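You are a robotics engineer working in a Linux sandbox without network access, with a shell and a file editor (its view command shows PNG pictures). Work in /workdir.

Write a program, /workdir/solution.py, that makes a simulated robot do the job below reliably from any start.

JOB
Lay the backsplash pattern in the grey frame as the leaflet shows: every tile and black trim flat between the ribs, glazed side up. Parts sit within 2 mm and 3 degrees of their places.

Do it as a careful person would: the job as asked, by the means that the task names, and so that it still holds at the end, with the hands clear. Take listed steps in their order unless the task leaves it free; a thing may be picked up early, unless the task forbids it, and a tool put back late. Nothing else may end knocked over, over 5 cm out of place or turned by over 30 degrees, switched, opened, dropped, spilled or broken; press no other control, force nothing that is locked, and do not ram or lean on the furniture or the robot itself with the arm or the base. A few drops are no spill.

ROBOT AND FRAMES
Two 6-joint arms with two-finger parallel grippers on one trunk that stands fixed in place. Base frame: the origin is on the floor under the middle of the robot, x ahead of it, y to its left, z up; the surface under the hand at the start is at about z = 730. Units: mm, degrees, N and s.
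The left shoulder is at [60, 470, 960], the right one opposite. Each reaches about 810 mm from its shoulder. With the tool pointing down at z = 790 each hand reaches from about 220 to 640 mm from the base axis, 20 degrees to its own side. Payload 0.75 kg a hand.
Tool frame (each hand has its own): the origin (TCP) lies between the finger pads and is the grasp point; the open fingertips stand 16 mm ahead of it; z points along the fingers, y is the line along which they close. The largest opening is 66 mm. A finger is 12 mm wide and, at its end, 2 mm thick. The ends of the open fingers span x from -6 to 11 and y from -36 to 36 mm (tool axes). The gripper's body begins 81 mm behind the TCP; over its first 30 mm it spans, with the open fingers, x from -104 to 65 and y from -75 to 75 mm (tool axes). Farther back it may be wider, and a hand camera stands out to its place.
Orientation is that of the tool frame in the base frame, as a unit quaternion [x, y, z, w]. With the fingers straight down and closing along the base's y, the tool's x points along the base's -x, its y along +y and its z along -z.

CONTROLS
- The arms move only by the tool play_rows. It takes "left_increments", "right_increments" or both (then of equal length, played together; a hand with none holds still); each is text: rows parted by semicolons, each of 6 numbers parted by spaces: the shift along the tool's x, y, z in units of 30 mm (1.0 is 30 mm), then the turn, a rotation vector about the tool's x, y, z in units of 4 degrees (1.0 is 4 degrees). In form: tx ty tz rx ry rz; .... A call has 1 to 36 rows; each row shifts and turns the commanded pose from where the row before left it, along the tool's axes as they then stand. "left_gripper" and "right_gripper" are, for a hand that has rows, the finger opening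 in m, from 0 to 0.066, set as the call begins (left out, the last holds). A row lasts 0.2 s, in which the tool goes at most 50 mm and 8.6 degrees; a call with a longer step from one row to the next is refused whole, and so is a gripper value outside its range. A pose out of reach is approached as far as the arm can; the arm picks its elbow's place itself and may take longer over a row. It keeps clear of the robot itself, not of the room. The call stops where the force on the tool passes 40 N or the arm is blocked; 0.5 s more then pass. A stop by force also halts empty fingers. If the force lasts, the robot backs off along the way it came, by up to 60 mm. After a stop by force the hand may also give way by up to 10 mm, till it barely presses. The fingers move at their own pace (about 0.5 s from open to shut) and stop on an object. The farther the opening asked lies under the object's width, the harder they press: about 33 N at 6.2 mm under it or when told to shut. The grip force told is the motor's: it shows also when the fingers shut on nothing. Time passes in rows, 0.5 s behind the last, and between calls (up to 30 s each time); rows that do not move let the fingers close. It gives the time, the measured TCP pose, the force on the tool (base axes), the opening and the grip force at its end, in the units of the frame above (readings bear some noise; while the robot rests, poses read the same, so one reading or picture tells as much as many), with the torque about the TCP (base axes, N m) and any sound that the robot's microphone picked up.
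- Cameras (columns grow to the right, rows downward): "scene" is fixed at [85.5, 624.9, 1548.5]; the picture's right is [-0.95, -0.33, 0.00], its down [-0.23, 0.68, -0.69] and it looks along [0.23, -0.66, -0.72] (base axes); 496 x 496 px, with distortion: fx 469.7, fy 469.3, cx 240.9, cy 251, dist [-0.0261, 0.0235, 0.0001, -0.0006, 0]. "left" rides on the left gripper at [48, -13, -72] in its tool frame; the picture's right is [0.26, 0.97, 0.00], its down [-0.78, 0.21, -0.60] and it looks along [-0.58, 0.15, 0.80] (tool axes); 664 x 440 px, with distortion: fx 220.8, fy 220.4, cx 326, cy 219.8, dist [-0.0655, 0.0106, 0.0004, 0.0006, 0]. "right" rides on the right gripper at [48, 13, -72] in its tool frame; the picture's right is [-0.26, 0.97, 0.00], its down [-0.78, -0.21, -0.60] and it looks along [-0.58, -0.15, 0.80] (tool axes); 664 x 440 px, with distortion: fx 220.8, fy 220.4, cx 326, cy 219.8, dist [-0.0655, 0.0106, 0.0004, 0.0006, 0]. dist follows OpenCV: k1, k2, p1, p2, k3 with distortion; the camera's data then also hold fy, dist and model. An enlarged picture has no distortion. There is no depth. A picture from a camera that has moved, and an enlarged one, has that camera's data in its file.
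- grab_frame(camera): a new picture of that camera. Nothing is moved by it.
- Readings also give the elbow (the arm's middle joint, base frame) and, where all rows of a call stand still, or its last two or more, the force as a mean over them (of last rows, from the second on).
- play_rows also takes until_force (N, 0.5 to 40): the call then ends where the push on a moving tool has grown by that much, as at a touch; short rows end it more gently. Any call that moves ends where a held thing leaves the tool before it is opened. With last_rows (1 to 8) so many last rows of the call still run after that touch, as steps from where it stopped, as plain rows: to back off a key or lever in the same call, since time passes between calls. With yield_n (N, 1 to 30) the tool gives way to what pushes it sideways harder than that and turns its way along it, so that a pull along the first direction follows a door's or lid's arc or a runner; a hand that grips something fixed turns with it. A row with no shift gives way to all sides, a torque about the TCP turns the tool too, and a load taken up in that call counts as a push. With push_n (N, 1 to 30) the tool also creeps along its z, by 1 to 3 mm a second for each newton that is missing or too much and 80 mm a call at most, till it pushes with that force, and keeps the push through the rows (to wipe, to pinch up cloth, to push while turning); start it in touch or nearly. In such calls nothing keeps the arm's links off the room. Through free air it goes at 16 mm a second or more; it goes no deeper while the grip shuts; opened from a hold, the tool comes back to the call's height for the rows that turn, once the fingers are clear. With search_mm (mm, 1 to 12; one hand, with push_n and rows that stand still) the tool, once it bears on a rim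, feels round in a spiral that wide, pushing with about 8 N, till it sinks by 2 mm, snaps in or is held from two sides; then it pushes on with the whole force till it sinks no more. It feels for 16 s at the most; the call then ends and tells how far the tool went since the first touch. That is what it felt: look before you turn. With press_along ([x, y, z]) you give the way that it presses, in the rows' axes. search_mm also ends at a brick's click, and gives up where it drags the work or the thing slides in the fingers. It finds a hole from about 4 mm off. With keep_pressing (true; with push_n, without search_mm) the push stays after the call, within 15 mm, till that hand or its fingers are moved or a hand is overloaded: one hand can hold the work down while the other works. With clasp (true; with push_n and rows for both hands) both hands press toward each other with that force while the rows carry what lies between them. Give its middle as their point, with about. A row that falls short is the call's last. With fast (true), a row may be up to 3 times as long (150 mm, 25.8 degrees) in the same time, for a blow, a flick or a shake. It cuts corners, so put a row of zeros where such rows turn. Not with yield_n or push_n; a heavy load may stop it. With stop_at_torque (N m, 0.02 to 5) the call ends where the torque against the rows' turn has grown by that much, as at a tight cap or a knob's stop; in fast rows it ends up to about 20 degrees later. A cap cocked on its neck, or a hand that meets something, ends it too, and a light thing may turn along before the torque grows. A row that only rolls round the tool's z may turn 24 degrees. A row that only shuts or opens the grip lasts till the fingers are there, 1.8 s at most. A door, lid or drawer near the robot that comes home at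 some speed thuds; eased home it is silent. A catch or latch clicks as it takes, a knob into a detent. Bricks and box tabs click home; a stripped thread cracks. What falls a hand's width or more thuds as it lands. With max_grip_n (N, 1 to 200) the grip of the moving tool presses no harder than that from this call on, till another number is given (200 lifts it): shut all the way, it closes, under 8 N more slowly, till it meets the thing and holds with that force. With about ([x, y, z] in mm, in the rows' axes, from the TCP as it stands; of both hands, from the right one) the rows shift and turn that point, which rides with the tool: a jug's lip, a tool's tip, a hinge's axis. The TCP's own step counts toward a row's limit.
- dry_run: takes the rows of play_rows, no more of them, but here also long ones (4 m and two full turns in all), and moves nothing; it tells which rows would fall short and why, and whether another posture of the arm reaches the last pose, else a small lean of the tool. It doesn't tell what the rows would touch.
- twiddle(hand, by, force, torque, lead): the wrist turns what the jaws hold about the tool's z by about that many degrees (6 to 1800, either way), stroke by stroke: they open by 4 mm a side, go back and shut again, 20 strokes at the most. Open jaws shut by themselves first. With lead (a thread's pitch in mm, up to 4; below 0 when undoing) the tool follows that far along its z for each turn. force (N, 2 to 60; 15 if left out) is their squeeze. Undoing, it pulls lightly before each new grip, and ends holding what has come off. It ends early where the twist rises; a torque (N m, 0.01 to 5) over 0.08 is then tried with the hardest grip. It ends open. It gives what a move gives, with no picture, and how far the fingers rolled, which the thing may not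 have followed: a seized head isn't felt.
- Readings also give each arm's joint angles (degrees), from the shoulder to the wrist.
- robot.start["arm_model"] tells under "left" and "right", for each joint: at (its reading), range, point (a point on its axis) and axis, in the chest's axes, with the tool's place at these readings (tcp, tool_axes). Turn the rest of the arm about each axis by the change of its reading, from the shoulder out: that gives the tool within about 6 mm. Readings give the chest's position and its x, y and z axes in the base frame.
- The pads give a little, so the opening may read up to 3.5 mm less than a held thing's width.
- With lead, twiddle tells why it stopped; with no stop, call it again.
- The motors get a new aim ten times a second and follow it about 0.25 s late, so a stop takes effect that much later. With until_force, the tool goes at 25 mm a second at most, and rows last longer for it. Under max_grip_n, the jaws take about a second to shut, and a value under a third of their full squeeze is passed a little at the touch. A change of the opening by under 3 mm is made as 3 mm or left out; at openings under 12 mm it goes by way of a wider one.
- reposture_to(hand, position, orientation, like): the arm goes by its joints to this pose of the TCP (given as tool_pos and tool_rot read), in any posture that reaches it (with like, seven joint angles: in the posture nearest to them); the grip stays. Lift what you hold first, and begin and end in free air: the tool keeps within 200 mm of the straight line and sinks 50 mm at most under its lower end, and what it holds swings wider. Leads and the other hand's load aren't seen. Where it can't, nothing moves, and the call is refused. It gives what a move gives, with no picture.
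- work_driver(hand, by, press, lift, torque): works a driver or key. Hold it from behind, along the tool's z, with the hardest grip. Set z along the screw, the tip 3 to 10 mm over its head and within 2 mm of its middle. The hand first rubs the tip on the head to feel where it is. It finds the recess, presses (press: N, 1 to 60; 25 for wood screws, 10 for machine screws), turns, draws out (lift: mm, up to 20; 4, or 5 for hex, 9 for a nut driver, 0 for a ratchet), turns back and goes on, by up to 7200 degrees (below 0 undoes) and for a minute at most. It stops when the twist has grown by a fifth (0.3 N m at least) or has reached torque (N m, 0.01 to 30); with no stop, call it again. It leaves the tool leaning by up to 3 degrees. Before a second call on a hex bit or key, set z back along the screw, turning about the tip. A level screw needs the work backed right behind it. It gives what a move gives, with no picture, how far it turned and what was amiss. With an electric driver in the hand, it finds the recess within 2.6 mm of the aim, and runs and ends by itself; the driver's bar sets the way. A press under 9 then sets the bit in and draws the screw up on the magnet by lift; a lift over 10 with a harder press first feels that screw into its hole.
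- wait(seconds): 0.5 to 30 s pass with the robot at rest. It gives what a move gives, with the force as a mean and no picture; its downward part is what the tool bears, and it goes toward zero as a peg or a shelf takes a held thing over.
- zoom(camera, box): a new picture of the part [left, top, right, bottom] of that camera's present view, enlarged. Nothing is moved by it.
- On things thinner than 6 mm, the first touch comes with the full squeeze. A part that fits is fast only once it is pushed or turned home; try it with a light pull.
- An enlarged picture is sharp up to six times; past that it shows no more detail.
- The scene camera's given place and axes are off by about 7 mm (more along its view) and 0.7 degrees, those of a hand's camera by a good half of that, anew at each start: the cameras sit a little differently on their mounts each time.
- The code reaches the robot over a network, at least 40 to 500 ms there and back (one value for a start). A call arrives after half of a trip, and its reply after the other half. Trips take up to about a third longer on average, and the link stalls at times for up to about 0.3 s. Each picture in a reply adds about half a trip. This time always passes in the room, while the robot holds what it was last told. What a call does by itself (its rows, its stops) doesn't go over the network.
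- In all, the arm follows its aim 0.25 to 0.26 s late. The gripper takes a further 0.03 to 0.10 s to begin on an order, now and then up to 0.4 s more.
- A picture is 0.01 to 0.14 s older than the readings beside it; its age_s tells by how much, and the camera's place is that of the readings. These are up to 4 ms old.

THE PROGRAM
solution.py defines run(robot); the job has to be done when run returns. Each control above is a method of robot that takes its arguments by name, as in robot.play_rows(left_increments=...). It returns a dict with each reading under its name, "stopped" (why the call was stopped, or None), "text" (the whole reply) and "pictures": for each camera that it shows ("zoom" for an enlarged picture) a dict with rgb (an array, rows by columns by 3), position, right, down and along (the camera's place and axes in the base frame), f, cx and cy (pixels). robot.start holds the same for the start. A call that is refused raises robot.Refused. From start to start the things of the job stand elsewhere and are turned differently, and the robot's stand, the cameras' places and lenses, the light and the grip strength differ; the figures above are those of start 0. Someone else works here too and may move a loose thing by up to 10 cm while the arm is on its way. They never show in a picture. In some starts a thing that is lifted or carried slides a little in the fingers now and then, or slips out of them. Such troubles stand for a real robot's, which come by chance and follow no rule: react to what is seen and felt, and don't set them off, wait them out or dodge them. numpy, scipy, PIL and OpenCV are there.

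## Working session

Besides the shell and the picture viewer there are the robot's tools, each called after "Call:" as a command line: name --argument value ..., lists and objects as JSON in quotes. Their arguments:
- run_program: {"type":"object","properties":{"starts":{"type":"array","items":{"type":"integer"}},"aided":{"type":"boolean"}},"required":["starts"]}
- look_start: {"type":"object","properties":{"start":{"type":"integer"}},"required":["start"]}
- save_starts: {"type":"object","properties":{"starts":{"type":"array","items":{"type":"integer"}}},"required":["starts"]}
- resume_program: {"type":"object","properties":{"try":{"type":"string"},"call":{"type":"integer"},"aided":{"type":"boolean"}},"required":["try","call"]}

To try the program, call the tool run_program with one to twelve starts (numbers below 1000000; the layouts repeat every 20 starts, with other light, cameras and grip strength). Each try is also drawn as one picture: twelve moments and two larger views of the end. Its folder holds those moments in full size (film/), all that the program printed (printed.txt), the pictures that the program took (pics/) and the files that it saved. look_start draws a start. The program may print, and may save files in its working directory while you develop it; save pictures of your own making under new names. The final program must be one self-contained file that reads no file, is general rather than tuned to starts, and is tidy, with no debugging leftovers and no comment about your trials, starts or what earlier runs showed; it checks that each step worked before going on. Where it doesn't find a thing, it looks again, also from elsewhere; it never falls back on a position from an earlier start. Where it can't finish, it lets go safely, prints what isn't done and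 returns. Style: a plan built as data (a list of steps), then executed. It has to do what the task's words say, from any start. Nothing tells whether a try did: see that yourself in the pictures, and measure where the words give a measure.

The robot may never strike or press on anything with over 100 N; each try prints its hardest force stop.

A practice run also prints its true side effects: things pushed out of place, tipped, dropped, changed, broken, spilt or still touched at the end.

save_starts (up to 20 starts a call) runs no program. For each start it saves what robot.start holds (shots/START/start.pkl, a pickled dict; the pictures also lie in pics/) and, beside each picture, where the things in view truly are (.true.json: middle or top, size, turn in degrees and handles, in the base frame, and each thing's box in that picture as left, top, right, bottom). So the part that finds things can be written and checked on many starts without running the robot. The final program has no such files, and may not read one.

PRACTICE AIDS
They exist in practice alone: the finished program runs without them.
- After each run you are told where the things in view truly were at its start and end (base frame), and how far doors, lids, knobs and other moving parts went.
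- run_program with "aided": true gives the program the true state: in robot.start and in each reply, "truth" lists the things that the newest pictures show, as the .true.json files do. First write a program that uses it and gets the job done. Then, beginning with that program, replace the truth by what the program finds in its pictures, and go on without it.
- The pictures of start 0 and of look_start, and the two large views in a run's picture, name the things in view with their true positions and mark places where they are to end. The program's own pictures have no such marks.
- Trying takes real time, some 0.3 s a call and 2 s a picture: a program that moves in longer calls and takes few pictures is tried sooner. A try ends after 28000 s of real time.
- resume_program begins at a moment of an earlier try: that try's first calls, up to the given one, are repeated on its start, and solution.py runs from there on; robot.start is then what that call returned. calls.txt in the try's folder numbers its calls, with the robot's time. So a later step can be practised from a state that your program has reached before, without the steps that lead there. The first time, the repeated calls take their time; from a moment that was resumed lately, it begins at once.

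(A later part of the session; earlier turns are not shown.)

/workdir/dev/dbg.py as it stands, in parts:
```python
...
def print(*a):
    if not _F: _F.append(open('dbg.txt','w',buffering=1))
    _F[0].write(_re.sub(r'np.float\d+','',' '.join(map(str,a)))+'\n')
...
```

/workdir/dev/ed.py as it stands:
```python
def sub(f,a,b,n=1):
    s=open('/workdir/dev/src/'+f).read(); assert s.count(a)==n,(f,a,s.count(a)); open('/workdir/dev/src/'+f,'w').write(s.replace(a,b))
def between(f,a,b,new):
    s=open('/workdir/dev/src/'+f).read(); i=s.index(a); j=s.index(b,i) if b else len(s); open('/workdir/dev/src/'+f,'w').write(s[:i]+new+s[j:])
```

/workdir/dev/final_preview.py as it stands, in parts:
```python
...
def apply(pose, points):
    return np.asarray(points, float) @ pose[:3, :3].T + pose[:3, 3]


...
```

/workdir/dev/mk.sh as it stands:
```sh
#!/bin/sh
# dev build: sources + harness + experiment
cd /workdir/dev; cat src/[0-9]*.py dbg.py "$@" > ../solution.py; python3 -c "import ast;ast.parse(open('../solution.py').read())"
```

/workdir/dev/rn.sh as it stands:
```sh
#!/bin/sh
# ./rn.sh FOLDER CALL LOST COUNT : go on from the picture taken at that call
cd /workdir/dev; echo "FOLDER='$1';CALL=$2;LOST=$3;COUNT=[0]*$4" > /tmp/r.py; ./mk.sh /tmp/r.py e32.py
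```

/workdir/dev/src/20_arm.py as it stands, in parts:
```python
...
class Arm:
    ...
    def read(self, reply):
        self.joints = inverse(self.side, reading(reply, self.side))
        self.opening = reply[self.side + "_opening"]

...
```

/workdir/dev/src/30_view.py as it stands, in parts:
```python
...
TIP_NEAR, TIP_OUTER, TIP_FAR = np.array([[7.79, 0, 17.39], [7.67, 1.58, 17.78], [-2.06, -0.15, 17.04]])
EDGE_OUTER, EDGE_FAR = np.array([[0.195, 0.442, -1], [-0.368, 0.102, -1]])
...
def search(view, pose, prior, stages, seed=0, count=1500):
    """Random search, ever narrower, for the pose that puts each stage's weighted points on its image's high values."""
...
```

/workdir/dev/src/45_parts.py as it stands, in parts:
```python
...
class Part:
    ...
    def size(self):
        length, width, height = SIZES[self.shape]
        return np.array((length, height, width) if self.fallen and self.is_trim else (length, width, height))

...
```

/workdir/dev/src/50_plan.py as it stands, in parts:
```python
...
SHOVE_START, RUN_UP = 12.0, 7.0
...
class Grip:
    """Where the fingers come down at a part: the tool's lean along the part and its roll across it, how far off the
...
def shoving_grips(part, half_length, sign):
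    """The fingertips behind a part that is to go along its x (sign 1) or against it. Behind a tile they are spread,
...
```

Call:
resume_program --try "048_start2104" --call 490 --aided true

```text
start 2104: the program ran to its end; ended at 893 s after 52 calls; force stops 0; side effects: none; picture: runs/051_start2104/film.png
truly, at the start (base frame, mm): setting frame middle [555.0, 90.0, 750.0], turned -90.0 degrees; long tile middle [505.0, 329.0, 748.0], turned 3.0 degrees; long tile middle [505.0, 495.0, 748.0], turned -2.0 degrees; long tile middle [635.0, 408.0, 748.0], turned -167.0 degrees; long tile middle [387.0, 329.0, 748.0], turned 2.0 degrees; square tile middle [551.0, -255.0, 748.0], turned -5.0 degrees; long tile middle [505.0, 412.0, 748.0], turned 3.0 degrees; long tile middle [623.0, 329.0, 748.0], turned -2.0 degrees; long tile middle [387.0, 412.0, 748.0], turned 0.0 degrees; long tile middle [623.0, 495.0, 748.0], turned 2.0 degrees; square tile middle [465.0, -315.0, 748.0], turned -93.0 degrees; square tile middle [393.0, -247.0, 748.0], turned 46.0 degrees; square tile middle [539.0, -323.0, 748.0], turned -6.0 degrees; square tile middle [625.0, -235.0, 748.0], turned -90.0 degrees; square tile middle [385.0, -315.0, 748.0], turned -88.0 degrees; square tile middle [625.0, -315.0, 748.0], turned -93.0 degrees
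truly, at the end (base frame, mm): setting frame middle [555.0, 90.0, 750.0], turned -90.0 degrees; long tile middle [579.0, 186.0, 760.0], turned -90.0 degrees; long tile middle [505.0, 495.0, 748.0], turned -2.0 degrees; long tile middle [635.0, 408.0, 748.0], turned -167.0 degrees; long tile middle [387.0, 329.0, 748.0], turned 2.0 degrees; square tile middle [551.0, -255.0, 748.0], turned -5.0 degrees; long tile middle [484.0, 138.0, 760.0], turned -90.0 degrees; long tile middle [555.0, 114.0, 760.0], turned 0.0 degrees; long tile middle [507.0, 210.0, 760.0], turned 0.0 degrees; long tile middle [579.0, 42.0, 760.0], turned -90.0 degrees; square tile middle [531.0, 162.0, 760.0], turned 0.0 degrees; square tile middle [627.0, 66.0, 760.0], turned 91.0 degrees; square tile middle [627.0, 18.0, 760.0], turned 90.0 degrees; square tile middle [627.0, -30.0, 760.0], turned -90.0 degrees; square tile middle [627.0, 114.0, 760.0], turned 0.0 degrees; square tile middle [627.0, 162.0, 760.0], turned 0.0 degrees
calls 542 s 97
```

```bash
cd /workdir/dev; cat ../runs/051_start2104/dbg.txt | grep -v "frame left\|locate" | cut -c1-200; cat e30.py
```

```text
   STEP white long tile at row 2, column 4 shove left 38/0/-58.5/4.6 call 490 6.382764572709526
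   grasp miss [-0.39 -0.02 -0.95 -0.31 -0.1   0.23]
   aside 4.368371507968314
   pushed 8 3.3 [-3.72 -2.85  1.57] [-0.62  0.14 -1.41  0.12  0.4  -0.39]
   pushed 0 2.0 [-2.84 -2.16  0.78] [-0.68 -0.3  -0.52 -0.3   0.14  0.12]
   shoved [ 3.4   1.67 -1.51] [-0.68 -0.3  -0.52 -0.3   0.14  0.12]
   SEAT white long tile at row 2, column 4 [2.56 4.05 5.67] [-1.71 -2.43  2.74  1.01  3.12  1.95] [0.48 0.53 0.36 0.35 0.38 0.33] TRUE [2. 1. 3.] yaw 2 tilt 3 frame [555.0, 90.0] -90.0
   STEP white long tile at row 2, column 4 shove left 38/0/-58.5/4.6 call 506 5.959082255332532
   grasp miss [-0.66  0.33 -0.77  0.04  0.12 -0.12]
   aside 4.281318590993173
   pushed 7 0.5 [-0.36 -0.33  0.99] [-0.05 -0.3  -0.98 -0.37  0.15  0.13]
   pushed 0 0.4 [-1.23 -0.98  0.66] [-0.15 -0.5  -0.63 -0.49  0.01  0.22]
   shoved [ 1.31  0.97 -0.16] [-0.15 -0.5  -0.63 -0.49  0.01  0.22]
   SEAT white long tile at row 2, column 4 [1.66 3.83 5.05] [-0.83 -2.26  2.53  0.45  2.87  1.92] [0.48 0.52 0.37 0.35 0.37 0.32] TRUE [1. 1. 3.] yaw 2 tilt 3 frame [555.0, 90.0] -90.0
   STEP white long tile at row 2, column 4 shove left 20/12/-58.5/3.5 call 522 5.080762950144127
   grasp miss [-1.09  1.67  0.74 -0.19 -0.13 -0.21]
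   aside 4.150635188422632
   pushed 7 -0.7 [-1.57 -1.37 -0.4 ] [-0.14 -0.64 -0.37 -0.11 -0.28  0.08]
   pushed 0 -0.7 [ 0.02  0.03 -0.27] [-0.22 -0.36 -1.    0.14  0.32 -0.25]
   shoved [-0.51  0.4   0.01] [-0.22 -0.36 -1.    0.14  0.32 -0.25]
   SEAT white long tile at row 2, column 4 [0.39 1.46 0.99] [-0.19 -1.04 -0.26  1.51  0.17  0.5 ] [0.51 0.55 0.39 0.41 0.42 0.35] TRUE [0. 0. 0.] yaw 0 tilt 0 frame [555.0, 90.0] -90.0
calls 542 real s 97 robot s 892.5

_carry=Hand.carry;DROPPED=set();RNG=[];P_TILE,P_TRIM=0.1,0.75
def carry(self,goal):
    if not RNG: RNG.append(np.random.default_rng(int(self.cell.robot.start['pictures']['left']['rgb'].sum())))
    if self.place.name not in DROPPED and RNG[0].random()<(P_TRIM if self.part.is_trim else P_TILE):
        DROPPED.add(self.place.name);self.cell.robot.drop=(self.arm.side,RNG[0].random(),self.part.size[1]+14)
    _carry(self,goal)
Hand.carry=carry
def main(robot):
    cell=Cell(robot);bad=0
    for number,(name,action,arguments) in enumerate(PLAN):
        try:
            action(cell,*arguments);checkpoint(cell,number)
        except (Failure,robot.Refused) as f:
            print('Could not',name,f);bad+=1
            break
        except StopIteration: break
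    for arm in cell.arms.values(): arm.travel(parking(arm.side))
```

```bash
cd /workdir/dev; grep -n "TIP_NEAR\|TIP_OUTER\|EDGE_FAR" src/30_view.py | head -5; sed -n '/^def on_finger/,/^$/p' src/30_view.py; python3 - <<'E'
from core import *
for lean in(-30,-20,-10,0,10,20,30,38):
    g=Grip(lean,0,-12,4.6,0,0);print(lean,apply(g.tool,[TIP_NEAR,TIP_FAR,TIP_OUTER,TIP_FAR+10*EDGE_FAR,TIP_OUTER+10*EDGE_OUTER])[:,[0,2]].round(1).tolist())
E
python3 - <<'E'
import glob,re
for f in sorted(glob.glob('/workdir/runs/03[4-9]*/dbg.txt')+glob.glob('/workdir/runs/0[4-9]*/dbg.txt')):
    L=open(f).read().split('\n');idx=[i for i,l in enumerate(L) if 'STEP' in l]+[len(L)]
    for a,b in zip(idx,idx[1:]):
        m=re.search(r'STEP (.* tile .*) shove (\w+) (\S+) call (\d+) (\S+)',L[a])
        if not m: continue
        tr=lambda ls:[re.search(r'TRUE (.*) frame',l)[1] for l in ls if 'SEAT '+m[1] in l and 'TRUE' in l]
        print(f.split('/')[3],m[1][:10],m[3],m[5][:5],tr(L[:a])[-1:],'->',tr(L[a:b])[-1:])
E
```

```text
5:TIP_NEAR, TIP_OUTER, TIP_FAR = np.array([[7.79, 0, 17.39], [7.67, 1.58, 17.78], [-2.06, -0.15, 17.04]])
6:EDGE_OUTER, EDGE_FAR = np.array([[0.195, 0.442, -1], [-0.368, 0.102, -1]])
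8:    np.array([TIP_NEAR, TIP_OUTER, TIP_FAR, TIP_OUTER + 66 * EDGE_OUTER, TIP_FAR + 75 * EDGE_FAR, (20, 5, -49)]),
263:    outline = [TIP_OUTER + 28 * EDGE_OUTER, TIP_OUTER, TIP_NEAR, TIP_FAR, TIP_FAR + 30 * EDGE_FAR]
def on_finger(points, sign, opening):
    return (np.asarray(points) + (0, opening / 2, 0)) * (1, sign, 1)

-30 [[-16.3, 0.0], [-7.6, -4.6], [-16.4, -0.4], [0.6, 2.2], [-13.1, 9.3]]
-20 [[-16.6, -1.6], [-7.3, -4.6], [-16.6, -2.0], [-0.4, 3.5], [-15.1, 8.1]]
-10 [[-16.8, -3.2], [-7.1, -4.6], [-16.8, -3.6], [-1.7, 4.6], [-17.0, 6.5]]
0 [[-16.9, -4.6], [-7.0, -4.2], [-16.8, -5.0], [-3.4, 5.8], [-18.7, 5.0]]
10 [[-16.8, -4.6], [-7.2, -2.5], [-16.6, -5.0], [-5.3, 7.9], [-20.3, 4.5]]
20 [[-16.6, -4.6], [-7.4, -0.9], [-16.3, -4.9], [-7.4, 9.8], [-21.6, 3.8]]
30 [[-16.2, -4.6], [-7.8, 0.6], [-15.9, -4.9], [-9.6, 11.1], [-22.6, 2.8]]
38 [[-15.8, -4.6], [-8.3, 1.7], [-15.5, -4.8], [-11.5, 11.9], [-23.2, 1.8]]
034_start343 green long 20/0/-58.5/7.0 32 [] -> []
036_start2000 blue squar 20/0/-34.5/7.0 11.68 [] -> ['[0. 0. 0.] yaw 0 tilt 0']
037_start2034 blue squar 30/-24/40.1/7.0 -7.88 ['[5. 0. 3.] yaw 1 tilt 7'] -> ['[-1.  0.  0.] yaw 0 tilt 0']
037_start2034 white squa 30/24/40.1/7.0 -5.91 ['[ 4. -1.  3.] yaw -1 tilt 7'] -> ['[0. 0. 0.] yaw 0 tilt 0']
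037_start2034 blue squar 30/12/40.1/7.0 -5.64 ['[ 3. -1.  3.] yaw -1 tilt 7'] -> ['[-1. -1.  0.] yaw 0 tilt 0']
038_start2020 green long -20/0/34.5/3.5 -5.55 [] -> ['[0. 0. 0.] yaw 0 tilt 0']
038_start2027 blue squar 30/0/40.1/7.0 -6.60 ['[  0. -48.   0.] yaw 0 tilt 0'] -> ['[  0. -48.   0.] yaw 0 tilt 0']
038_start2027 blue squar 30/0/40.1/7.0 -5.97 ['[  0. -48.   0.] yaw 0 tilt 0'] -> ['[  0. -48.   0.] yaw 0 tilt 0']
038_start2027 blue squar 30/0/40.1/7.0 -4.99 ['[  0. -48.   0.] yaw 0 tilt 0'] -> ['[  0. -48.   0.] yaw 0 tilt 0']
038_start2034 blue squar 30/-24/40.1/7.0 -6.81 ['[4. 0. 3.] yaw -1 tilt 7'] -> ['[-1.  0.  0.] yaw 0 tilt 0']
038_start2034 yellow squ 20/0/-34.5/7.0 9.046 ['[0. 5. 3.] yaw 2 tilt 7'] -> ['[ 0. -1.  0.] yaw 0 tilt 0']
038_start2034 white long 30/0/-58.5/7.0 9.161 [] -> ['[-1.  0.  0.] yaw 0 tilt 0']
038_start2034 green long 10/12/58.5/3.5 -57.8 ['[1. 3. 6.] yaw -1 tilt 17'] -> ['[0. 0. 0.] yaw 0 tilt 0']
038_start2051 blue squar 30/0/-34.5/7.0 8.688 ['[  0. -48.   0.] yaw 0 tilt 0'] -> ['[  0. -48.   0.] yaw 0 tilt 0']
039_start2034 blue squar 30/24/40.1/7.0 -7.86 ['[4. 0. 3.] yaw -1 tilt 7'] -> ['[-1.  0.  0.] yaw 0 tilt 0']
039_start2034 yellow squ -20/0/34.5/3.5 -4.13 ['[3. 3. 5.] yaw 0 tilt 0'] -> ['[2. 0. 2.] yaw 1 tilt 7']
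039_start2034 yellow squ 20/-12/35.9/3.5 -5.03 ['[2. 0. 2.] yaw 1 tilt 7'] -> ['[1. 0. 0.] yaw 0 tilt 0']
039_start2037 white long 20/0/-34.5/7.0 8.651 ['[0. 4. 3.] yaw 0 tilt 7'] -> ['[0. 0. 0.] yaw 0 tilt 0']
039_start2053 blue squar 20/0/37.3/7.0 -32 [] -> []
039_start2059 white long 20/0/-34.5/7.0 8.729 ['[-1.  4.  3.] yaw 1 tilt 7'] -> ['[0. 0. 0.] yaw 0 tilt 0']
041_start1008 white long -20/0/34.5/7.0 -32 [] -> []
041_start1008 white long -20/0/34.5/7.0 -17 [] -> []
041_start1008 white long 20/0/-58.5/7.0 57.8 [] -> []
041_start1008 white long -10/0/58.5/7.0 -57.8 [] -> []
041_start1008 white long -20/0/58.5/7.0 -17 [] -> []
042_start2071 blue squar 10/0/34.5/7.0 -8.53 [] -> ['[0. 0. 0.] yaw 0 tilt 0']
042_start2073 white squa 38/-24/-34.5/7.0 4.858 ['[-1. -2.  2.] yaw -4 tilt 7'] -> ['[0. 0. 0.] yaw 0 tilt 0']
042_start2080 blue squar 20/0/-34.5/7.0 7.640 [] -> ['[-1. -1.  2.] yaw 3 tilt 7']
042_start2080 blue squar 20/0/-34.5/7.0 4.684 ['[-1. -1.  2.] yaw 3 tilt 7'] -> ['[0. 0. 0.] yaw 0 tilt 0']
047_start2099 white long 10/0/34.5/3.5 -5.97 [] -> ['[0. 0. 0.] yaw 0 tilt 0']
048_start2034 yellow squ 38/0/-34.5/3.5 6.048 ['[-0.2   3.41  3.  ] yaw -1 tilt 7'] -> ['[-0.22  2.41  2.  ] yaw 0 tilt 7']
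048_start2034 yellow squ 38/0/-34.5/3.5 5.585 ['[-0.22  2.41  2.  ] yaw 0 tilt 7'] -> ['[-0.24  1.41  0.  ] yaw 0 tilt 0']
048_start2104 white long 20/12/-58.5/3.5 6.382 ['[2. 1. 3.] yaw 2 tilt 3'] -> ['[2. 1. 3.] yaw 2 tilt 3']
048_start2104 white long 20/12/-58.5/3.5 5.764 ['[2. 1. 3.] yaw 2 tilt 3'] -> ['[2. 1. 3.] yaw 2 tilt 3']
048_start2104 white long 20/12/-58.5/3.5 5.837 ['[2. 1. 3.] yaw 2 tilt 3'] -> ['[0. 1. 2.] yaw 2 tilt 7']
051_start2104 white long 38/0/-58.5/4.6 6.382 [] -> ['[2. 1. 3.] yaw 2 tilt 3']
051_start2104 white long 38/0/-58.5/4.6 5.959 ['[2. 1. 3.] yaw 2 tilt 3'] -> ['[1. 1. 3.] yaw 2 tilt 3']
051_start2104 white long 20/12/-58.5/3.5 5.080 ['[1. 1. 3.] yaw 2 tilt 3'] -> ['[0. 0. 0.] yaw 0 tilt 0']
```

```bash
cd /workdir/dev; python3 - <<'E'
from ed import *
between('50_plan.py','def shoving_grips','@dataclass\nclass Entry','''def shoving_grips(part, half_length, sign):
    """The fingertips behind a part that is to go along its x (sign 1) or against it. Behind a tile they are spread,
    unless the hand is rolled. A hand that leans over the part starts farther off; one that leans back raises the
    fingertips' front edge, which has to bite below the part's top."""
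    depths = (part.size[2] / 2 + 1,) if part.is_trim else (7.0, 4.6, 3.5)
    return [Grip(sign * lean, roll, -sign * (half_length + SHOVE_START + max(0, -10 - lean) * depth / 25), depth,
                 0.0 if roll or part.is_trim else 20.0,
                 abs(lean - 20) / 2 + abs(roll) + 400 / depth ** 2 + 15 * max(0, 3 - depth + lean / 6))
            for lean in (-30, -20, -10, 0, 10, 20, 30, 38) for roll in (0, 12, -12, 24, -24) for depth in depths]


''')
E
./rn.sh 048_start2104 490 0 1
```

```text
(no output)
```

Call:
resume_program --try "048_start2104" --call 490 --aided true

```text
start 2104: the program ran to its end; ended at 828 s after 16 calls; force stops 0; side effects: none; picture: runs/052_start2104/film.png
truly, at the start (base frame, mm): setting frame middle [555.0, 90.0, 750.0], turned -90.0 degrees; long tile middle [505.0, 329.0, 748.0], turned 3.0 degrees; long tile middle [505.0, 495.0, 748.0], turned -2.0 degrees; long tile middle [635.0, 408.0, 748.0], turned -167.0 degrees; long tile middle [387.0, 329.0, 748.0], turned 2.0 degrees; square tile middle [551.0, -255.0, 748.0], turned -5.0 degrees; long tile middle [505.0, 412.0, 748.0], turned 3.0 degrees; long tile middle [623.0, 329.0, 748.0], turned -2.0 degrees; long tile middle [387.0, 412.0, 748.0], turned 0.0 degrees; long tile middle [623.0, 495.0, 748.0], turned 2.0 degrees; square tile middle [465.0, -315.0, 748.0], turned -93.0 degrees; square tile middle [393.0, -247.0, 748.0], turned 46.0 degrees; square tile middle [539.0, -323.0, 748.0], turned -6.0 degrees; square tile middle [625.0, -235.0, 748.0], turned -90.0 degrees; square tile middle [385.0, -315.0, 748.0], turned -88.0 degrees; square tile middle [625.0, -315.0, 748.0], turned -93.0 degrees
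truly, at the end (base frame, mm): setting frame middle [555.0, 90.0, 750.0], turned -90.0 degrees; long tile middle [579.0, 186.0, 760.0], turned -90.0 degrees; long tile middle [505.0, 495.0, 748.0], turned -2.0 degrees; long tile middle [635.0, 408.0, 748.0], turned -167.0 degrees; long tile middle [387.0, 329.0, 748.0], turned 2.0 degrees; square tile middle [551.0, -255.0, 748.0], turned -5.0 degrees; long tile middle [484.0, 138.0, 760.0], turned -90.0 degrees; long tile middle [555.0, 115.0, 760.0], turned 0.0 degrees; long tile middle [507.0, 210.0, 760.0], turned 0.0 degrees; long tile middle [579.0, 42.0, 760.0], turned -90.0 degrees; square tile middle [531.0, 162.0, 760.0], turned 0.0 degrees; square tile middle [627.0, 66.0, 760.0], turned 91.0 degrees; square tile middle [627.0, 18.0, 760.0], turned 90.0 degrees; square tile middle [627.0, -30.0, 760.0], turned -90.0 degrees; square tile middle [627.0, 114.0, 760.0], turned 0.0 degrees; square tile middle [627.0, 162.0, 760.0], turned 0.0 degrees
calls 506 s 36
```

```bash
cd /workdir/dev; cat ../runs/052_start2104/dbg.txt | grep -v "frame left\|locate" | cut -c1-200; cp -r src src_old15; ./mk.sh
```

```text
   STEP white long tile at row 2, column 4 shove left -10/-12/58.5/4.6 call 490 -6.382764572709526
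   grasp miss [ 0.23  1.63  0.34 -0.45 -0.04 -0.09]
   aside -4.368371507968314
   pushed 8 0.8 [0.17 0.12 0.12] [-0.11 -0.45 -0.79  0.07 -0.02  0.  ]
   pushed 0 1.3 [0.48 0.3  1.25] [-0.06 -0.3  -1.33  0.02  0.37  0.24]
   shoved [-0.83  1.43  0.81] [-0.06 -0.3  -1.33  0.02  0.37  0.24]
   SEAT white long tile at row 2, column 4 [0.4  1.58 0.97] [-0.11 -0.96 -0.1   1.69  0.27  0.74] [0.48 0.52 0.36 0.36 0.39 0.33] TRUE [0. 0. 0.] yaw 0 tilt 0 frame [555.0, 90.0] -90.0
calls 506 real s 36 robot s 827.5
```

Call:
run_program --starts '[2124,2127,2133,2137,2144,2147,2153,2157,2129,2134,2120,2130]' --aided true

```text
start 2124: the program ran to its end; ended at 1299 s after 830 calls; force stops 0; side effects: none; picture: runs/053_start2124/film.png
truly, at the start (base frame, mm): setting frame middle [555.0, 90.0, 750.0], turned -90.0 degrees; long tile middle [505.0, 329.0, 748.0], turned 3.0 degrees; long tile middle [505.0, 495.0, 748.0], turned -2.0 degrees; long tile middle [635.0, 408.0, 748.0], turned -167.0 degrees; long tile middle [387.0, 329.0, 748.0], turned 2.0 degrees; square tile middle [551.0, -255.0, 748.0], turned -5.0 degrees; long tile middle [505.0, 412.0, 748.0], turned 3.0 degrees; long tile middle [623.0, 329.0, 748.0], turned -2.0 degrees; long tile middle [387.0, 412.0, 748.0], turned 0.0 degrees; long tile middle [623.0, 495.0, 748.0], turned 2.0 degrees; square tile middle [465.0, -315.0, 748.0], turned -93.0 degrees; square tile middle [393.0, -247.0, 748.0], turned 46.0 degrees; square tile middle [539.0, -323.0, 748.0], turned -6.0 degrees; square tile middle [625.0, -235.0, 748.0], turned -90.0 degrees; square tile middle [385.0, -315.0, 748.0], turned -88.0 degrees; square tile middle [625.0, -315.0, 748.0], turned -93.0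 degrees
truly, at the end (base frame, mm): setting frame middle [555.0, 90.0, 750.0], turned -90.0 degrees; long tile middle [580.0, 186.0, 760.0], turned -90.0 degrees; long tile middle [555.0, -30.0, 760.0], turned -180.0 degrees; long tile middle [508.0, 66.0, 760.0], turned 180.0 degrees; long tile middle [483.0, -6.0, 760.0], turned -90.0 degrees; square tile middle [531.0, 18.0, 760.0], turned 89.0 degrees; long tile middle [484.0, 137.0, 760.0], turned -90.0 degrees; long tile middle [555.0, 114.0, 760.0], turned 0.0 degrees; long tile middle [508.0, 210.0, 760.0], turned 0.0 degrees; long tile middle [579.0, 42.0, 760.0], turned -90.0 degrees; square tile middle [531.0, 162.0, 760.0], turned 0.0 degrees; square tile middle [628.0, 66.0, 760.0], turned 90.0 degrees; square tile middle [627.0, 18.0, 760.0], turned 91.0 degrees; square tile middle [627.0, -30.0, 760.0], turned -90.0 degrees; square tile middle [627.0, 113.0, 760.0], turned 0.0 degrees; square tile middle [627.0, 161.0, 760.0], turned 0.0 degrees
calls 830 s 2034

start 2127: the program ran to its end; ended at 1170 s after 802 calls; force stops 0; side effects: none; picture: runs/053_start2127/film.png
truly, at the start (base frame, mm): setting frame middle [555.0, 90.0, 750.0], turned -90.0 degrees; long tile middle [505.0, 329.0, 748.0], turned 3.0 degrees; long tile middle [505.0, 495.0, 748.0], turned -2.0 degrees; long tile middle [623.0, 412.0, 748.0], turned 0.0 degrees; long tile middle [387.0, 329.0, 748.0], turned 2.0 degrees; square tile middle [545.0, -235.0, 748.0], turned -93.0 degrees; long tile middle [505.0, 412.0, 748.0], turned 3.0 degrees; long tile middle [623.0, 329.0, 748.0], turned -2.0 degrees; long tile middle [387.0, 412.0, 748.0], turned 0.0 degrees; long tile middle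 [623.0, 495.0, 748.0], turned 2.0 degrees; square tile middle [465.0, -315.0, 748.0], turned -93.0 degrees; square tile middle [370.0, -230.0, 748.0], turned -27.0 degrees; square tile middle [545.0, -315.0, 748.0], turned -92.0 degrees; square tile middle [625.0, -235.0, 748.0], turned -90.0 degrees; square tile middle [385.0, -315.0, 748.0], turned -88.0 degrees; square tile middle [625.0, -315.0, 748.0], turned -93.0 degrees
truly, at the end (base frame, mm): setting frame middle [555.0, 90.0, 750.0], turned -90.0 degrees; long tile middle [579.0, 186.0, 760.0], turned -90.0 degrees; long tile middle [555.0, -30.0, 760.0], turned 180.0 degrees; long tile middle [508.0, 66.0, 760.0], turned 0.0 degrees; long tile middle [483.0, -6.0, 760.0], turned -90.0 degrees; square tile middle [532.0, 18.0, 760.0], turned 0.0 degrees; long tile middle [484.0, 138.0, 760.0], turned -91.0 degrees; long tile middle [556.0, 114.0, 760.0], turned 0.0 degrees; long tile middle [508.0, 210.0, 760.0], turned 0.0 degrees; long tile middle [579.0, 42.0, 760.0], turned -89.0 degrees; square tile middle [531.0, 162.0, 760.0], turned -1.0 degrees; square tile middle [627.0, 66.0, 760.0], turned 0.0 degrees; square tile middle [627.0, 17.0, 760.0], turned 0.0 degrees; square tile middle [627.0, -30.0, 760.0], turned -90.0 degrees; square tile middle [627.0, 114.0, 760.0], turned 0.0 degrees; square tile middle [627.0, 162.0, 760.0], turned 0.0 degrees
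calls 802 s 1883

start 2133: the program ran to its end; ended at 1299 s after 853 calls; force stops 0; side effects: none; picture: runs/053_start2133/film.png
truly, at the start (base frame, mm): setting frame middle [555.0, 40.0, 750.0], turned -90.0 degrees; long tile middle [505.0, 279.0, 748.0], turned 3.0 degrees; long tile middle [505.0, 445.0, 748.0], turned -2.0 degrees; long tile middle [623.0, 362.0, 748.0], turned 0.0 degrees; long tile middle [387.0, 279.0, 748.0], turned 2.0 degrees; square tile middle [545.0, -285.0, 748.0], turned -93.0 degrees; long tile middle [505.0, 362.0, 748.0], turned 3.0 degrees; long tile middle [623.0, 279.0, 748.0], turned -2.0 degrees; long tile middle [387.0, 362.0, 748.0], turned 0.0 degrees; long tile middle [605.0, 452.0, 748.0], turned -71.0 degrees; square tile middle [464.0, -378.0, 748.0], turned -155.0 degrees; square tile middle [385.0, -285.0, 748.0], turned -87.0 degrees; square tile middle [545.0, -365.0, 748.0], turned -92.0 degrees; square tile middle [625.0, -285.0, 748.0], turned -90.0 degrees; square tile middle [385.0, -365.0, 748.0], turned -88.0 degrees; square tile middle [614.0, -383.0, 748.0], turned -72.0 degrees
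truly, at the end (base frame, mm): setting frame middle [555.0, 40.0, 750.0], turned -90.0 degrees; long tile middle [579.0, 136.0, 760.0], turned -90.0 degrees; long tile middle [555.0, 64.0, 760.0], turned 0.0 degrees; long tile middle [556.0, -80.0, 760.0], turned 180.0 degrees; long tile middle [579.0, -8.0, 760.0], turned -90.0 degrees; square tile middle [532.0, -32.0, 760.0], turned -90.0 degrees; long tile middle [483.0, 88.0, 760.0], turned -90.0 degrees; long tile middle [508.0, 16.0, 760.0], turned 0.0 degrees; long tile middle [507.0, 160.0, 760.0], turned 0.0 degrees; long tile middle [483.0, -56.0, 760.0], turned -90.0 degrees; square tile middle [532.0, 112.0, 760.0], turned 0.0 degrees; square tile middle [627.0, 16.0, 760.0], turned 0.0 degrees; square tile middle [627.0, 112.0, 760.0], turned 0.0 degrees; square tile middle [627.0, -80.0, 760.0], turned -90.0 degrees; square tile middle [627.0, 64.0, 760.0], turned 0.0 degrees; square tile middle [627.0, -32.0, 760.0], turned -90.0 degrees
calls 853 s 2050

start 2137: the program ran to its end; ended at 1675 s after 870 calls; force stops 0; side effects: none; picture: runs/053_start2137/film.png
truly, at the start (base frame, mm): setting frame middle [555.0, 40.0, 750.0], turned -90.0 degrees; long tile middle [505.0, 279.0, 748.0], turned 3.0 degrees; long tile middle [505.0, 445.0, 748.0], turned -2.0 degrees; long tile middle [623.0, 362.0, 748.0], turned 0.0 degrees; long tile middle [387.0, 279.0, 748.0], turned 2.0 degrees; square tile middle [564.0, -278.0, 748.0], turned -171.0 degrees; long tile middle [505.0, 362.0, 748.0], turned 3.0 degrees; long tile middle [623.0, 279.0, 748.0], turned -2.0 degrees; long tile middle [387.0, 362.0, 748.0], turned 0.0 degrees; long tile middle [623.0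, 445.0, 748.0], turned 2.0 degrees; square tile middle [468.0, -375.0, 748.0], turned -43.0 degrees; square tile middle [367.0, -294.0, 748.0], turned 128.0 degrees; square tile middle [545.0, -365.0, 748.0], turned -92.0 degrees; square tile middle [645.0, -278.0, 748.0], turned -98.0 degrees; square tile middle [385.0, -365.0, 748.0], turned -88.0 degrees; square tile middle [625.0, -365.0, 748.0], turned -93.0 degrees
truly, at the end (base frame, mm): setting frame middle [555.0, 40.0, 750.0], turned -90.0 degrees; long tile middle [579.0, 135.0, 760.0], turned -90.0 degrees; long tile middle [507.0, 159.0, 760.0], turned 0.0 degrees; long tile middle [507.0, 16.0, 760.0], turned 0.0 degrees; long tile middle [483.0, -56.0, 760.0], turned -90.0 degrees; square tile middle [531.0, -32.0, 760.0], turned -180.0 degrees; long tile middle [483.0, 88.0, 760.0], turned -89.0 degrees; long tile middle [555.0, 64.0, 760.0], turned 0.0 degrees; long tile middle [555.0, -80.0, 760.0], turned 180.0 degrees; long tile middle [579.0, -9.0, 760.0], turned -90.0 degrees; square tile middle [531.0, 112.0, 760.0], turned 90.0 degrees; square tile middle [626.0, 64.0, 760.0], turned -180.0 degrees; square tile middle [626.0, 112.0, 760.0], turned 0.0 degrees; square tile middle [627.0, -80.0, 760.0], turned -90.0 degrees; square tile middle [626.0, 160.0, 760.0], turned -90.0 degrees; square tile middle [626.0, -32.0, 760.0], turned -90.0 degrees
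calls 870 s 2501

start 2144: the program ran to its end; ended at 3049 s after 1635 calls; force stops 0; side effects: none; picture: runs/053_start2144/film.png
truly, at the start (base frame, mm): setting frame middle [555.0, 90.0, 750.0], turned -90.0 degrees; long tile middle [505.0, 329.0, 748.0], turned 3.0 degrees; long tile middle [505.0, 495.0, 748.0], turned -2.0 degrees; long tile middle [635.0, 408.0, 748.0], turned -167.0 degrees; long tile middle [387.0, 329.0, 748.0], turned 2.0 degrees; square tile middle [551.0, -255.0, 748.0], turned -5.0 degrees; long tile middle [505.0, 412.0, 748.0], turned 3.0 degrees; long tile middle [623.0, 329.0, 748.0], turned -2.0 degrees; long tile middle [387.0, 412.0, 748.0], turned 0.0 degrees; long tile middle [623.0, 495.0, 748.0], turned 2.0 degrees; square tile middle [465.0, -315.0, 748.0], turned -93.0 degrees; square tile middle [393.0, -247.0, 748.0], turned 46.0 degrees; square tile middle [539.0, -323.0, 748.0], turned -6.0 degrees; square tile middle [625.0, -235.0, 748.0], turned -90.0 degrees; square tile middle [385.0, -315.0, 748.0], turned -88.0 degrees; square tile middle [625.0, -315.0, 748.0], turned -93.0 degrees
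truly, at the end (base frame, mm): setting frame middle [555.0, 90.0, 750.0], turned -90.0 degrees; long tile middle [580.0, 185.0, 760.0], turned -90.0 degrees; long tile middle [555.0, -30.0, 760.0], turned 179.0 degrees; long tile middle [508.0, 66.0, 760.0], turned 180.0 degrees; long tile middle [483.0, -6.0, 760.0], turned -90.0 degrees; square tile middle [531.0, 18.0, 760.0], turned 89.0 degrees; long tile middle [484.0, 138.0, 760.0], turned -90.0 degrees; long tile middle [556.0, 114.0, 760.0], turned 0.0 degrees; long tile middle [508.0, 210.0, 760.0], turned 0.0 degrees; long tile middle [580.0, 42.0, 760.0], turned -90.0 degrees; square tile middle [531.0, 162.0, 760.0], turned -1.0 degrees; square tile middle [627.0, 66.0, 760.0], turned 90.0 degrees; square tile middle [627.0, 18.0, 760.0], turned 90.0 degrees; square tile middle [627.0, -30.0, 760.0], turned -90.0 degrees; square tile middle [627.0, 114.0, 760.0], turned 0.0 degrees; square tile middle [627.0, 162.0, 760.0], turned 0.0 degrees
calls 1635 s 4393

start 2147: the program ran to its end; ended at 1605 s after 883 calls; force stops 0; side effects: none; picture: runs/053_start2147/film.png
truly, at the start (base frame, mm): setting frame middle [555.0, 90.0, 750.0], turned -90.0 degrees; long tile middle [505.0, 329.0, 748.0], turned 3.0 degrees; long tile middle [505.0, 495.0, 748.0], turned -2.0 degrees; long tile middle [623.0, 412.0, 748.0], turned 0.0 degrees; long tile middle [387.0, 329.0, 748.0], turned 2.0 degrees; square tile middle [545.0, -235.0, 748.0], turned -93.0 degrees; long tile middle [505.0, 412.0, 748.0], turned 3.0 degrees; long tile middle [623.0, 329.0, 748.0], turned -2.0 degrees; long tile middle [387.0, 412.0, 748.0], turned 0.0 degrees; long tile middle [623.0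, 495.0, 748.0], turned 2.0 degrees; square tile middle [465.0, -315.0, 748.0], turned -93.0 degrees; square tile middle [370.0, -230.0, 748.0], turned -27.0 degrees; square tile middle [545.0, -315.0, 748.0], turned -92.0 degrees; square tile middle [625.0, -235.0, 748.0], turned -90.0 degrees; square tile middle [385.0, -315.0, 748.0], turned -88.0 degrees; square tile middle [625.0, -315.0, 748.0], turned -93.0 degrees
truly, at the end (base frame, mm): setting frame middle [555.0, 90.0, 750.0], turned -90.0 degrees; long tile middle [579.0, 187.0, 760.0], turned -90.0 degrees; long tile middle [555.0, -29.0, 760.0], turned -180.0 degrees; long tile middle [508.0, 66.0, 760.0], turned 0.0 degrees; long tile middle [483.0, -6.0, 760.0], turned -90.0 degrees; square tile middle [531.0, 18.0, 760.0], turned 0.0 degrees; long tile middle [483.0, 138.0, 760.0], turned -90.0 degrees; long tile middle [555.0, 115.0, 760.0], turned 0.0 degrees; long tile middle [508.0, 210.0, 760.0], turned 0.0 degrees; long tile middle [579.0, 42.0, 760.0], turned -89.0 degrees; square tile middle [532.0, 162.0, 760.0], turned 0.0 degrees; square tile middle [627.0, 66.0, 760.0], turned -1.0 degrees; square tile middle [627.0, 18.0, 760.0], turned 0.0 degrees; square tile middle [628.0, -30.0, 760.0], turned -90.0 degrees; square tile middle [627.0, 114.0, 760.0], turned 1.0 degrees; square tile middle [627.0, 162.0, 760.0], turned 0.0 degrees
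calls 883 s 2528

start 2153: the program ran to its end; ended at 1269 s after 817 calls; force stops 0; side effects: none; picture: runs/053_start2153/film.png
truly, at the start (base frame, mm): setting frame middle [555.0, 40.0, 750.0], turned -90.0 degrees; long tile middle [505.0, 279.0, 748.0], turned 3.0 degrees; long tile middle [505.0, 445.0, 748.0], turned -2.0 degrees; long tile middle [623.0, 362.0, 748.0], turned 0.0 degrees; long tile middle [387.0, 279.0, 748.0], turned 2.0 degrees; square tile middle [545.0, -285.0, 748.0], turned -93.0 degrees; long tile middle [505.0, 362.0, 748.0], turned 3.0 degrees; long tile middle [623.0, 279.0, 748.0], turned -2.0 degrees; long tile middle [387.0, 362.0, 748.0], turned 0.0 degrees; long tile middle [605.0, 452.0, 748.0], turned -71.0 degrees; square tile middle [464.0, -378.0, 748.0], turned -155.0 degrees; square tile middle [385.0, -285.0, 748.0], turned -87.0 degrees; square tile middle [545.0, -365.0, 748.0], turned -92.0 degrees; square tile middle [625.0, -285.0, 748.0], turned -90.0 degrees; square tile middle [385.0, -365.0, 748.0], turned -88.0 degrees; square tile middle [614.0, -383.0, 748.0], turned -72.0 degrees
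truly, at the end (base frame, mm): setting frame middle [555.0, 40.0, 750.0], turned -90.0 degrees; long tile middle [579.0, 136.0, 760.0], turned -91.0 degrees; long tile middle [555.0, 64.0, 760.0], turned 0.0 degrees; long tile middle [555.0, -80.0, 760.0], turned -180.0 degrees; long tile middle [579.0, -8.0, 760.0], turned -90.0 degrees; square tile middle [531.0, -32.0, 760.0], turned -89.0 degrees; long tile middle [482.0, 88.0, 760.0], turned -90.0 degrees; long tile middle [507.0, 16.0, 760.0], turned 0.0 degrees; long tile middle [507.0, 160.0, 760.0], turned 0.0 degrees; long tile middle [483.0, -56.0, 760.0], turned -90.0 degrees; square tile middle [531.0, 112.0, 760.0], turned 0.0 degrees; square tile middle [626.0, 16.0, 760.0], turned 0.0 degrees; square tile middle [626.0, 112.0, 760.0], turned 0.0 degrees; square tile middle [627.0, -80.0, 760.0], turned -90.0 degrees; square tile middle [626.0, 63.0, 760.0], turned 0.0 degrees; square tile middle [626.0, -32.0, 760.0], turned -90.0 degrees
calls 817 s 2038

start 2157: the program ran to its end; ended at 1462 s after 869 calls; force stops 0; side effects: none; picture: runs/053_start2157/film.png
truly, at the start (base frame, mm): setting frame middle [555.0, 40.0, 750.0], turned -90.0 degrees; long tile middle [505.0, 279.0, 748.0], turned 3.0 degrees; long tile middle [505.0, 445.0, 748.0], turned -2.0 degrees; long tile middle [623.0, 362.0, 748.0], turned 0.0 degrees; long tile middle [387.0, 279.0, 748.0], turned 2.0 degrees; square tile middle [564.0, -278.0, 748.0], turned -171.0 degrees; long tile middle [505.0, 362.0, 748.0], turned 3.0 degrees; long tile middle [623.0, 279.0, 748.0], turned -2.0 degrees; long tile middle [387.0, 362.0, 748.0], turned 0.0 degrees; long tile middle [623.0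, 445.0, 748.0], turned 2.0 degrees; square tile middle [468.0, -375.0, 748.0], turned -43.0 degrees; square tile middle [367.0, -294.0, 748.0], turned 127.0 degrees; square tile middle [545.0, -365.0, 748.0], turned -92.0 degrees; square tile middle [645.0, -278.0, 748.0], turned -98.0 degrees; square tile middle [385.0, -365.0, 748.0], turned -88.0 degrees; square tile middle [625.0, -365.0, 748.0], turned -93.0 degrees
truly, at the end (base frame, mm): setting frame middle [555.0, 40.0, 750.0], turned -90.0 degrees; long tile middle [579.0, 136.0, 760.0], turned -90.0 degrees; long tile middle [507.0, 160.0, 760.0], turned 0.0 degrees; long tile middle [507.0, 16.0, 760.0], turned 0.0 degrees; long tile middle [483.0, -56.0, 760.0], turned -90.0 degrees; square tile middle [531.0, -32.0, 760.0], turned 1.0 degrees; long tile middle [483.0, 88.0, 760.0], turned -89.0 degrees; long tile middle [555.0, 64.0, 760.0], turned 0.0 degrees; long tile middle [555.0, -80.0, 760.0], turned 180.0 degrees; long tile middle [579.0, -8.0, 760.0], turned -90.0 degrees; square tile middle [531.0, 112.0, 760.0], turned 90.0 degrees; square tile middle [626.0, 64.0, 760.0], turned 180.0 degrees; square tile middle [626.0, 112.0, 760.0], turned 0.0 degrees; square tile middle [626.0, -80.0, 760.0], turned -90.0 degrees; square tile middle [626.0, 160.0, 760.0], turned 0.0 degrees; square tile middle [627.0, -32.0, 760.0], turned -91.0 degrees
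calls 869 s 2297

start 2129: the program ran to its end; ended at 1335 s after 746 calls; force stops 0; side effects: none; picture: runs/053_start2129/film.png
truly, at the start (base frame, mm): setting frame middle [505.0, 40.0, 750.0], turned -90.0 degrees; long tile middle [455.0, 279.0, 748.0], turned 3.0 degrees; long tile middle [455.0, 445.0, 748.0], turned -2.0 degrees; long tile middle [573.0, 362.0, 748.0], turned 0.0 degrees; long tile middle [337.0, 279.0, 748.0], turned 2.0 degrees; square tile middle [495.0, -285.0, 748.0], turned -93.0 degrees; long tile middle [455.0, 362.0, 748.0], turned 3.0 degrees; long tile middle [589.0, 280.0, 748.0], turned -167.0 degrees; long tile middle [337.0, 362.0, 748.0], turned 0.0 degrees; long tile middle [581.0, 442.0, 748.0], turned -33.0 degrees; square tile middle [415.0, -365.0, 748.0], turned -93.0 degrees; square tile middle [335.0, -285.0, 748.0], turned -87.0 degrees; square tile middle [495.0, -365.0, 748.0], turned -92.0 degrees; square tile middle [575.0, -285.0, 748.0], turned -90.0 degrees; square tile middle [335.0, -365.0, 748.0], turned -88.0 degrees; square tile middle [575.0, -365.0, 748.0], turned -93.0 degrees
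truly, at the end (base frame, mm): setting frame middle [505.0, 40.0, 750.0], turned -90.0 degrees; long tile middle [529.0, 136.0, 760.0], turned -90.0 degrees; long tile middle [457.0, 159.0, 760.0], turned 0.0 degrees; long tile middle [505.0, 64.0, 760.0], turned 0.0 degrees; long tile middle [433.0, -56.0, 760.0], turned -90.0 degrees; square tile middle [481.0, 112.0, 760.0], turned 0.0 degrees; long tile middle [433.0, 88.0, 760.0], turned -90.0 degrees; long tile middle [457.0, 15.0, 760.0], turned -180.0 degrees; long tile middle [505.0, -80.0, 760.0], turned 180.0 degrees; long tile middle [529.0, -9.0, 760.0], turned -90.0 degrees; square tile middle [481.0, -32.0, 760.0], turned 0.0 degrees; square tile middle [577.0, 160.0, 760.0], turned -90.0 degrees; square tile middle [577.0, 112.0, 760.0], turned 0.0 degrees; square tile middle [577.0, 16.0, 760.0], turned -90.0 degrees; square tile middle [577.0, -80.0, 760.0], turned -90.0 degrees; square tile middle [577.0, -32.0, 760.0], turned -90.0 degrees
calls 746 s 2061

start 2134: the program ran to its end; ended at 1230 s after 771 calls; force stops 0; side effects: none; picture: runs/053_start2134/film.png
truly, at the start (base frame, mm): setting frame middle [505.0, 40.0, 750.0], turned -90.0 degrees; long tile middle [455.0, 279.0, 748.0], turned 3.0 degrees; long tile middle [455.0, 445.0, 748.0], turned -2.0 degrees; long tile middle [573.0, 362.0, 748.0], turned 0.0 degrees; long tile middle [337.0, 279.0, 748.0], turned 2.0 degrees; square tile middle [495.0, -285.0, 748.0], turned -93.0 degrees; long tile middle [455.0, 362.0, 748.0], turned 3.0 degrees; long tile middle [573.0, 279.0, 748.0], turned -2.0 degrees; long tile middle [337.0, 362.0, 748.0], turned 0.0 degrees; long tile middle [573.0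, 445.0, 748.0], turned 2.0 degrees; square tile middle [415.0, -365.0, 748.0], turned -93.0 degrees; square tile middle [335.0, -285.0, 748.0], turned -87.0 degrees; square tile middle [495.0, -365.0, 748.0], turned -92.0 degrees; square tile middle [575.0, -285.0, 748.0], turned -90.0 degrees; square tile middle [331.0, -378.0, 748.0], turned -144.0 degrees; square tile middle [575.0, -365.0, 748.0], turned -93.0 degrees
truly, at the end (base frame, mm): setting frame middle [505.0, 40.0, 750.0], turned -90.0 degrees; long tile middle [529.0, 135.0, 760.0], turned -90.0 degrees; long tile middle [457.0, 16.0, 760.0], turned 180.0 degrees; long tile middle [458.0, 159.0, 760.0], turned 0.0 degrees; long tile middle [433.0, -56.0, 760.0], turned -90.0 degrees; square tile middle [482.0, 112.0, 760.0], turned 0.0 degrees; long tile middle [529.0, -8.0, 760.0], turned -90.0 degrees; long tile middle [505.0, 64.0, 760.0], turned 0.0 degrees; long tile middle [505.0, -80.0, 760.0], turned 180.0 degrees; long tile middle [433.0, 88.0, 760.0], turned -90.0 degrees; square tile middle [482.0, -32.0, 760.0], turned -90.0 degrees; square tile middle [578.0, -81.0, 760.0], turned -90.0 degrees; square tile middle [577.0, 112.0, 760.0], turned 0.0 degrees; square tile middle [577.0, 16.0, 760.0], turned -90.0 degrees; square tile middle [577.0, 159.0, 760.0], turned -180.0 degrees; square tile middle [577.0, -32.0, 760.0], turned -90.0 degrees
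calls 771 s 2010

start 2120: the program ran to its end; ended at 1150 s after 718 calls; force stops 0; side effects: none; picture: runs/053_start2120/film.png
truly, at the start (base frame, mm): setting frame middle [405.0, -60.0, 750.0], turned -90.0 degrees; long tile middle [355.0, 179.0, 748.0], turned 3.0 degrees; long tile middle [355.0, 345.0, 748.0], turned -2.0 degrees; long tile middle [473.0, 262.0, 748.0], turned 0.0 degrees; long tile middle [237.0, 179.0, 748.0], turned 2.0 degrees; square tile middle [396.0, -371.0, 748.0], turned -119.0 degrees; long tile middle [355.0, 262.0, 748.0], turned 3.0 degrees; long tile middle [473.0, 179.0, 748.0], turned -2.0 degrees; long tile middle [237.0, 262.0, 748.0], turned 0.0 degrees; long tile middle [473.0, 345.0, 748.0], turned 2.0 degrees; square tile middle [315.0, -465.0, 748.0], turned -93.0 degrees; square tile middle [235.0, -385.0, 748.0], turned -87.0 degrees; square tile middle [395.0, -465.0, 748.0], turned -92.0 degrees; square tile middle [485.0, -373.0, 748.0], turned 118.0 degrees; square tile middle [235.0, -465.0, 748.0], turned -88.0 degrees; square tile middle [475.0, -465.0, 748.0], turned -93.0 degrees
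truly, at the end (base frame, mm): setting frame middle [405.0, -60.0, 750.0], turned -90.0 degrees; long tile middle [429.0, -108.0, 760.0], turned -90.0 degrees; long tile middle [357.0, -84.0, 760.0], turned -180.0 degrees; long tile middle [357.0, 60.0, 760.0], turned 0.0 degrees; long tile middle [429.0, 36.0, 760.0], turned -90.0 degrees; square tile middle [381.0, -132.0, 760.0], turned 0.0 degrees; long tile middle [333.0, -156.0, 760.0], turned -90.0 degrees; long tile middle [405.0, -36.0, 760.0], turned 1.0 degrees; long tile middle [405.0, -180.0, 760.0], turned 180.0 degrees; long tile middle [333.0, -12.0, 760.0], turned -90.0 degrees; square tile middle [381.0, 12.0, 760.0], turned 0.0 degrees; square tile middle [477.0, -180.0, 760.0], turned 0.0 degrees; square tile middle [477.0, 12.0, 760.0], turned -1.0 degrees; square tile middle [477.0, -36.0, 760.0], turned 90.0 degrees; square tile middle [477.0, -84.0, 760.0], turned 0.0 degrees; square tile middle [477.0, -132.0, 760.0], turned 0.0 degrees
calls 718 s 1821

start 2130: the program ran to its end; ended at 1611 s after 865 calls; force stops 0; side effects: none; picture: runs/053_start2130/film.png
truly, at the start (base frame, mm): setting frame middle [412.0, 82.0, 750.0], turned -85.0 degrees; long tile middle [355.0, 329.0, 748.0], turned 3.0 degrees; long tile middle [355.0, 495.0, 748.0], turned -2.0 degrees; long tile middle [473.0, 412.0, 748.0], turned 0.0 degrees; long tile middle [237.0, 329.0, 748.0], turned 2.0 degrees; square tile middle [395.0, -235.0, 748.0], turned -93.0 degrees; long tile middle [355.0, 412.0, 748.0], turned 3.0 degrees; long tile middle [473.0, 329.0, 748.0], turned -2.0 degrees; long tile middle [237.0, 412.0, 748.0], turned 0.0 degrees; long tile middle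 [468.0, 514.0, 748.0], turned 125.0 degrees; square tile middle [315.0, -315.0, 748.0], turned -93.0 degrees; square tile middle [235.0, -235.0, 748.0], turned -87.0 degrees; square tile middle [395.0, -315.0, 748.0], turned -92.0 degrees; square tile middle [475.0, -235.0, 748.0], turned -90.0 degrees; square tile middle [231.0, -327.0, 748.0], turned 109.0 degrees; square tile middle [475.0, -315.0, 748.0], turned -93.0 degrees
truly, at the end (base frame, mm): setting frame middle [412.0, 82.0, 750.0], turned -85.0 degrees; long tile middle [440.0, 36.0, 760.0], turned -85.0 degrees; long tile middle [367.0, 54.0, 760.0], turned 5.0 degrees; long tile middle [355.0, 197.0, 760.0], turned 5.0 degrees; long tile middle [429.0, 179.0, 760.0], turned -85.0 degrees; square tile middle [382.0, 151.0, 760.0], turned 4.0 degrees; long tile middle [336.0, 124.0, 760.0], turned -85.0 degrees; long tile middle [410.0, 106.0, 760.0], turned 5.0 degrees; long tile middle [422.0, -38.0, 760.0], turned -175.0 degrees; long tile middle [348.0, -20.0, 760.0], turned 95.0 degrees; square tile middle [395.0, 8.0, 760.0], turned -85.0 degrees; square tile middle [482.0, 111.0, 760.0], turned -85.0 degrees; square tile middle [478.0, 159.0, 760.0], turned -85.0 degrees; square tile middle [493.0, -32.0, 760.0], turned -85.0 degrees; square tile middle [474.0, 207.0, 760.0], turned -85.0 degrees; square tile middle [489.0, 16.0, 760.0], turned -85.0 degrees
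calls 865 s 2478
```

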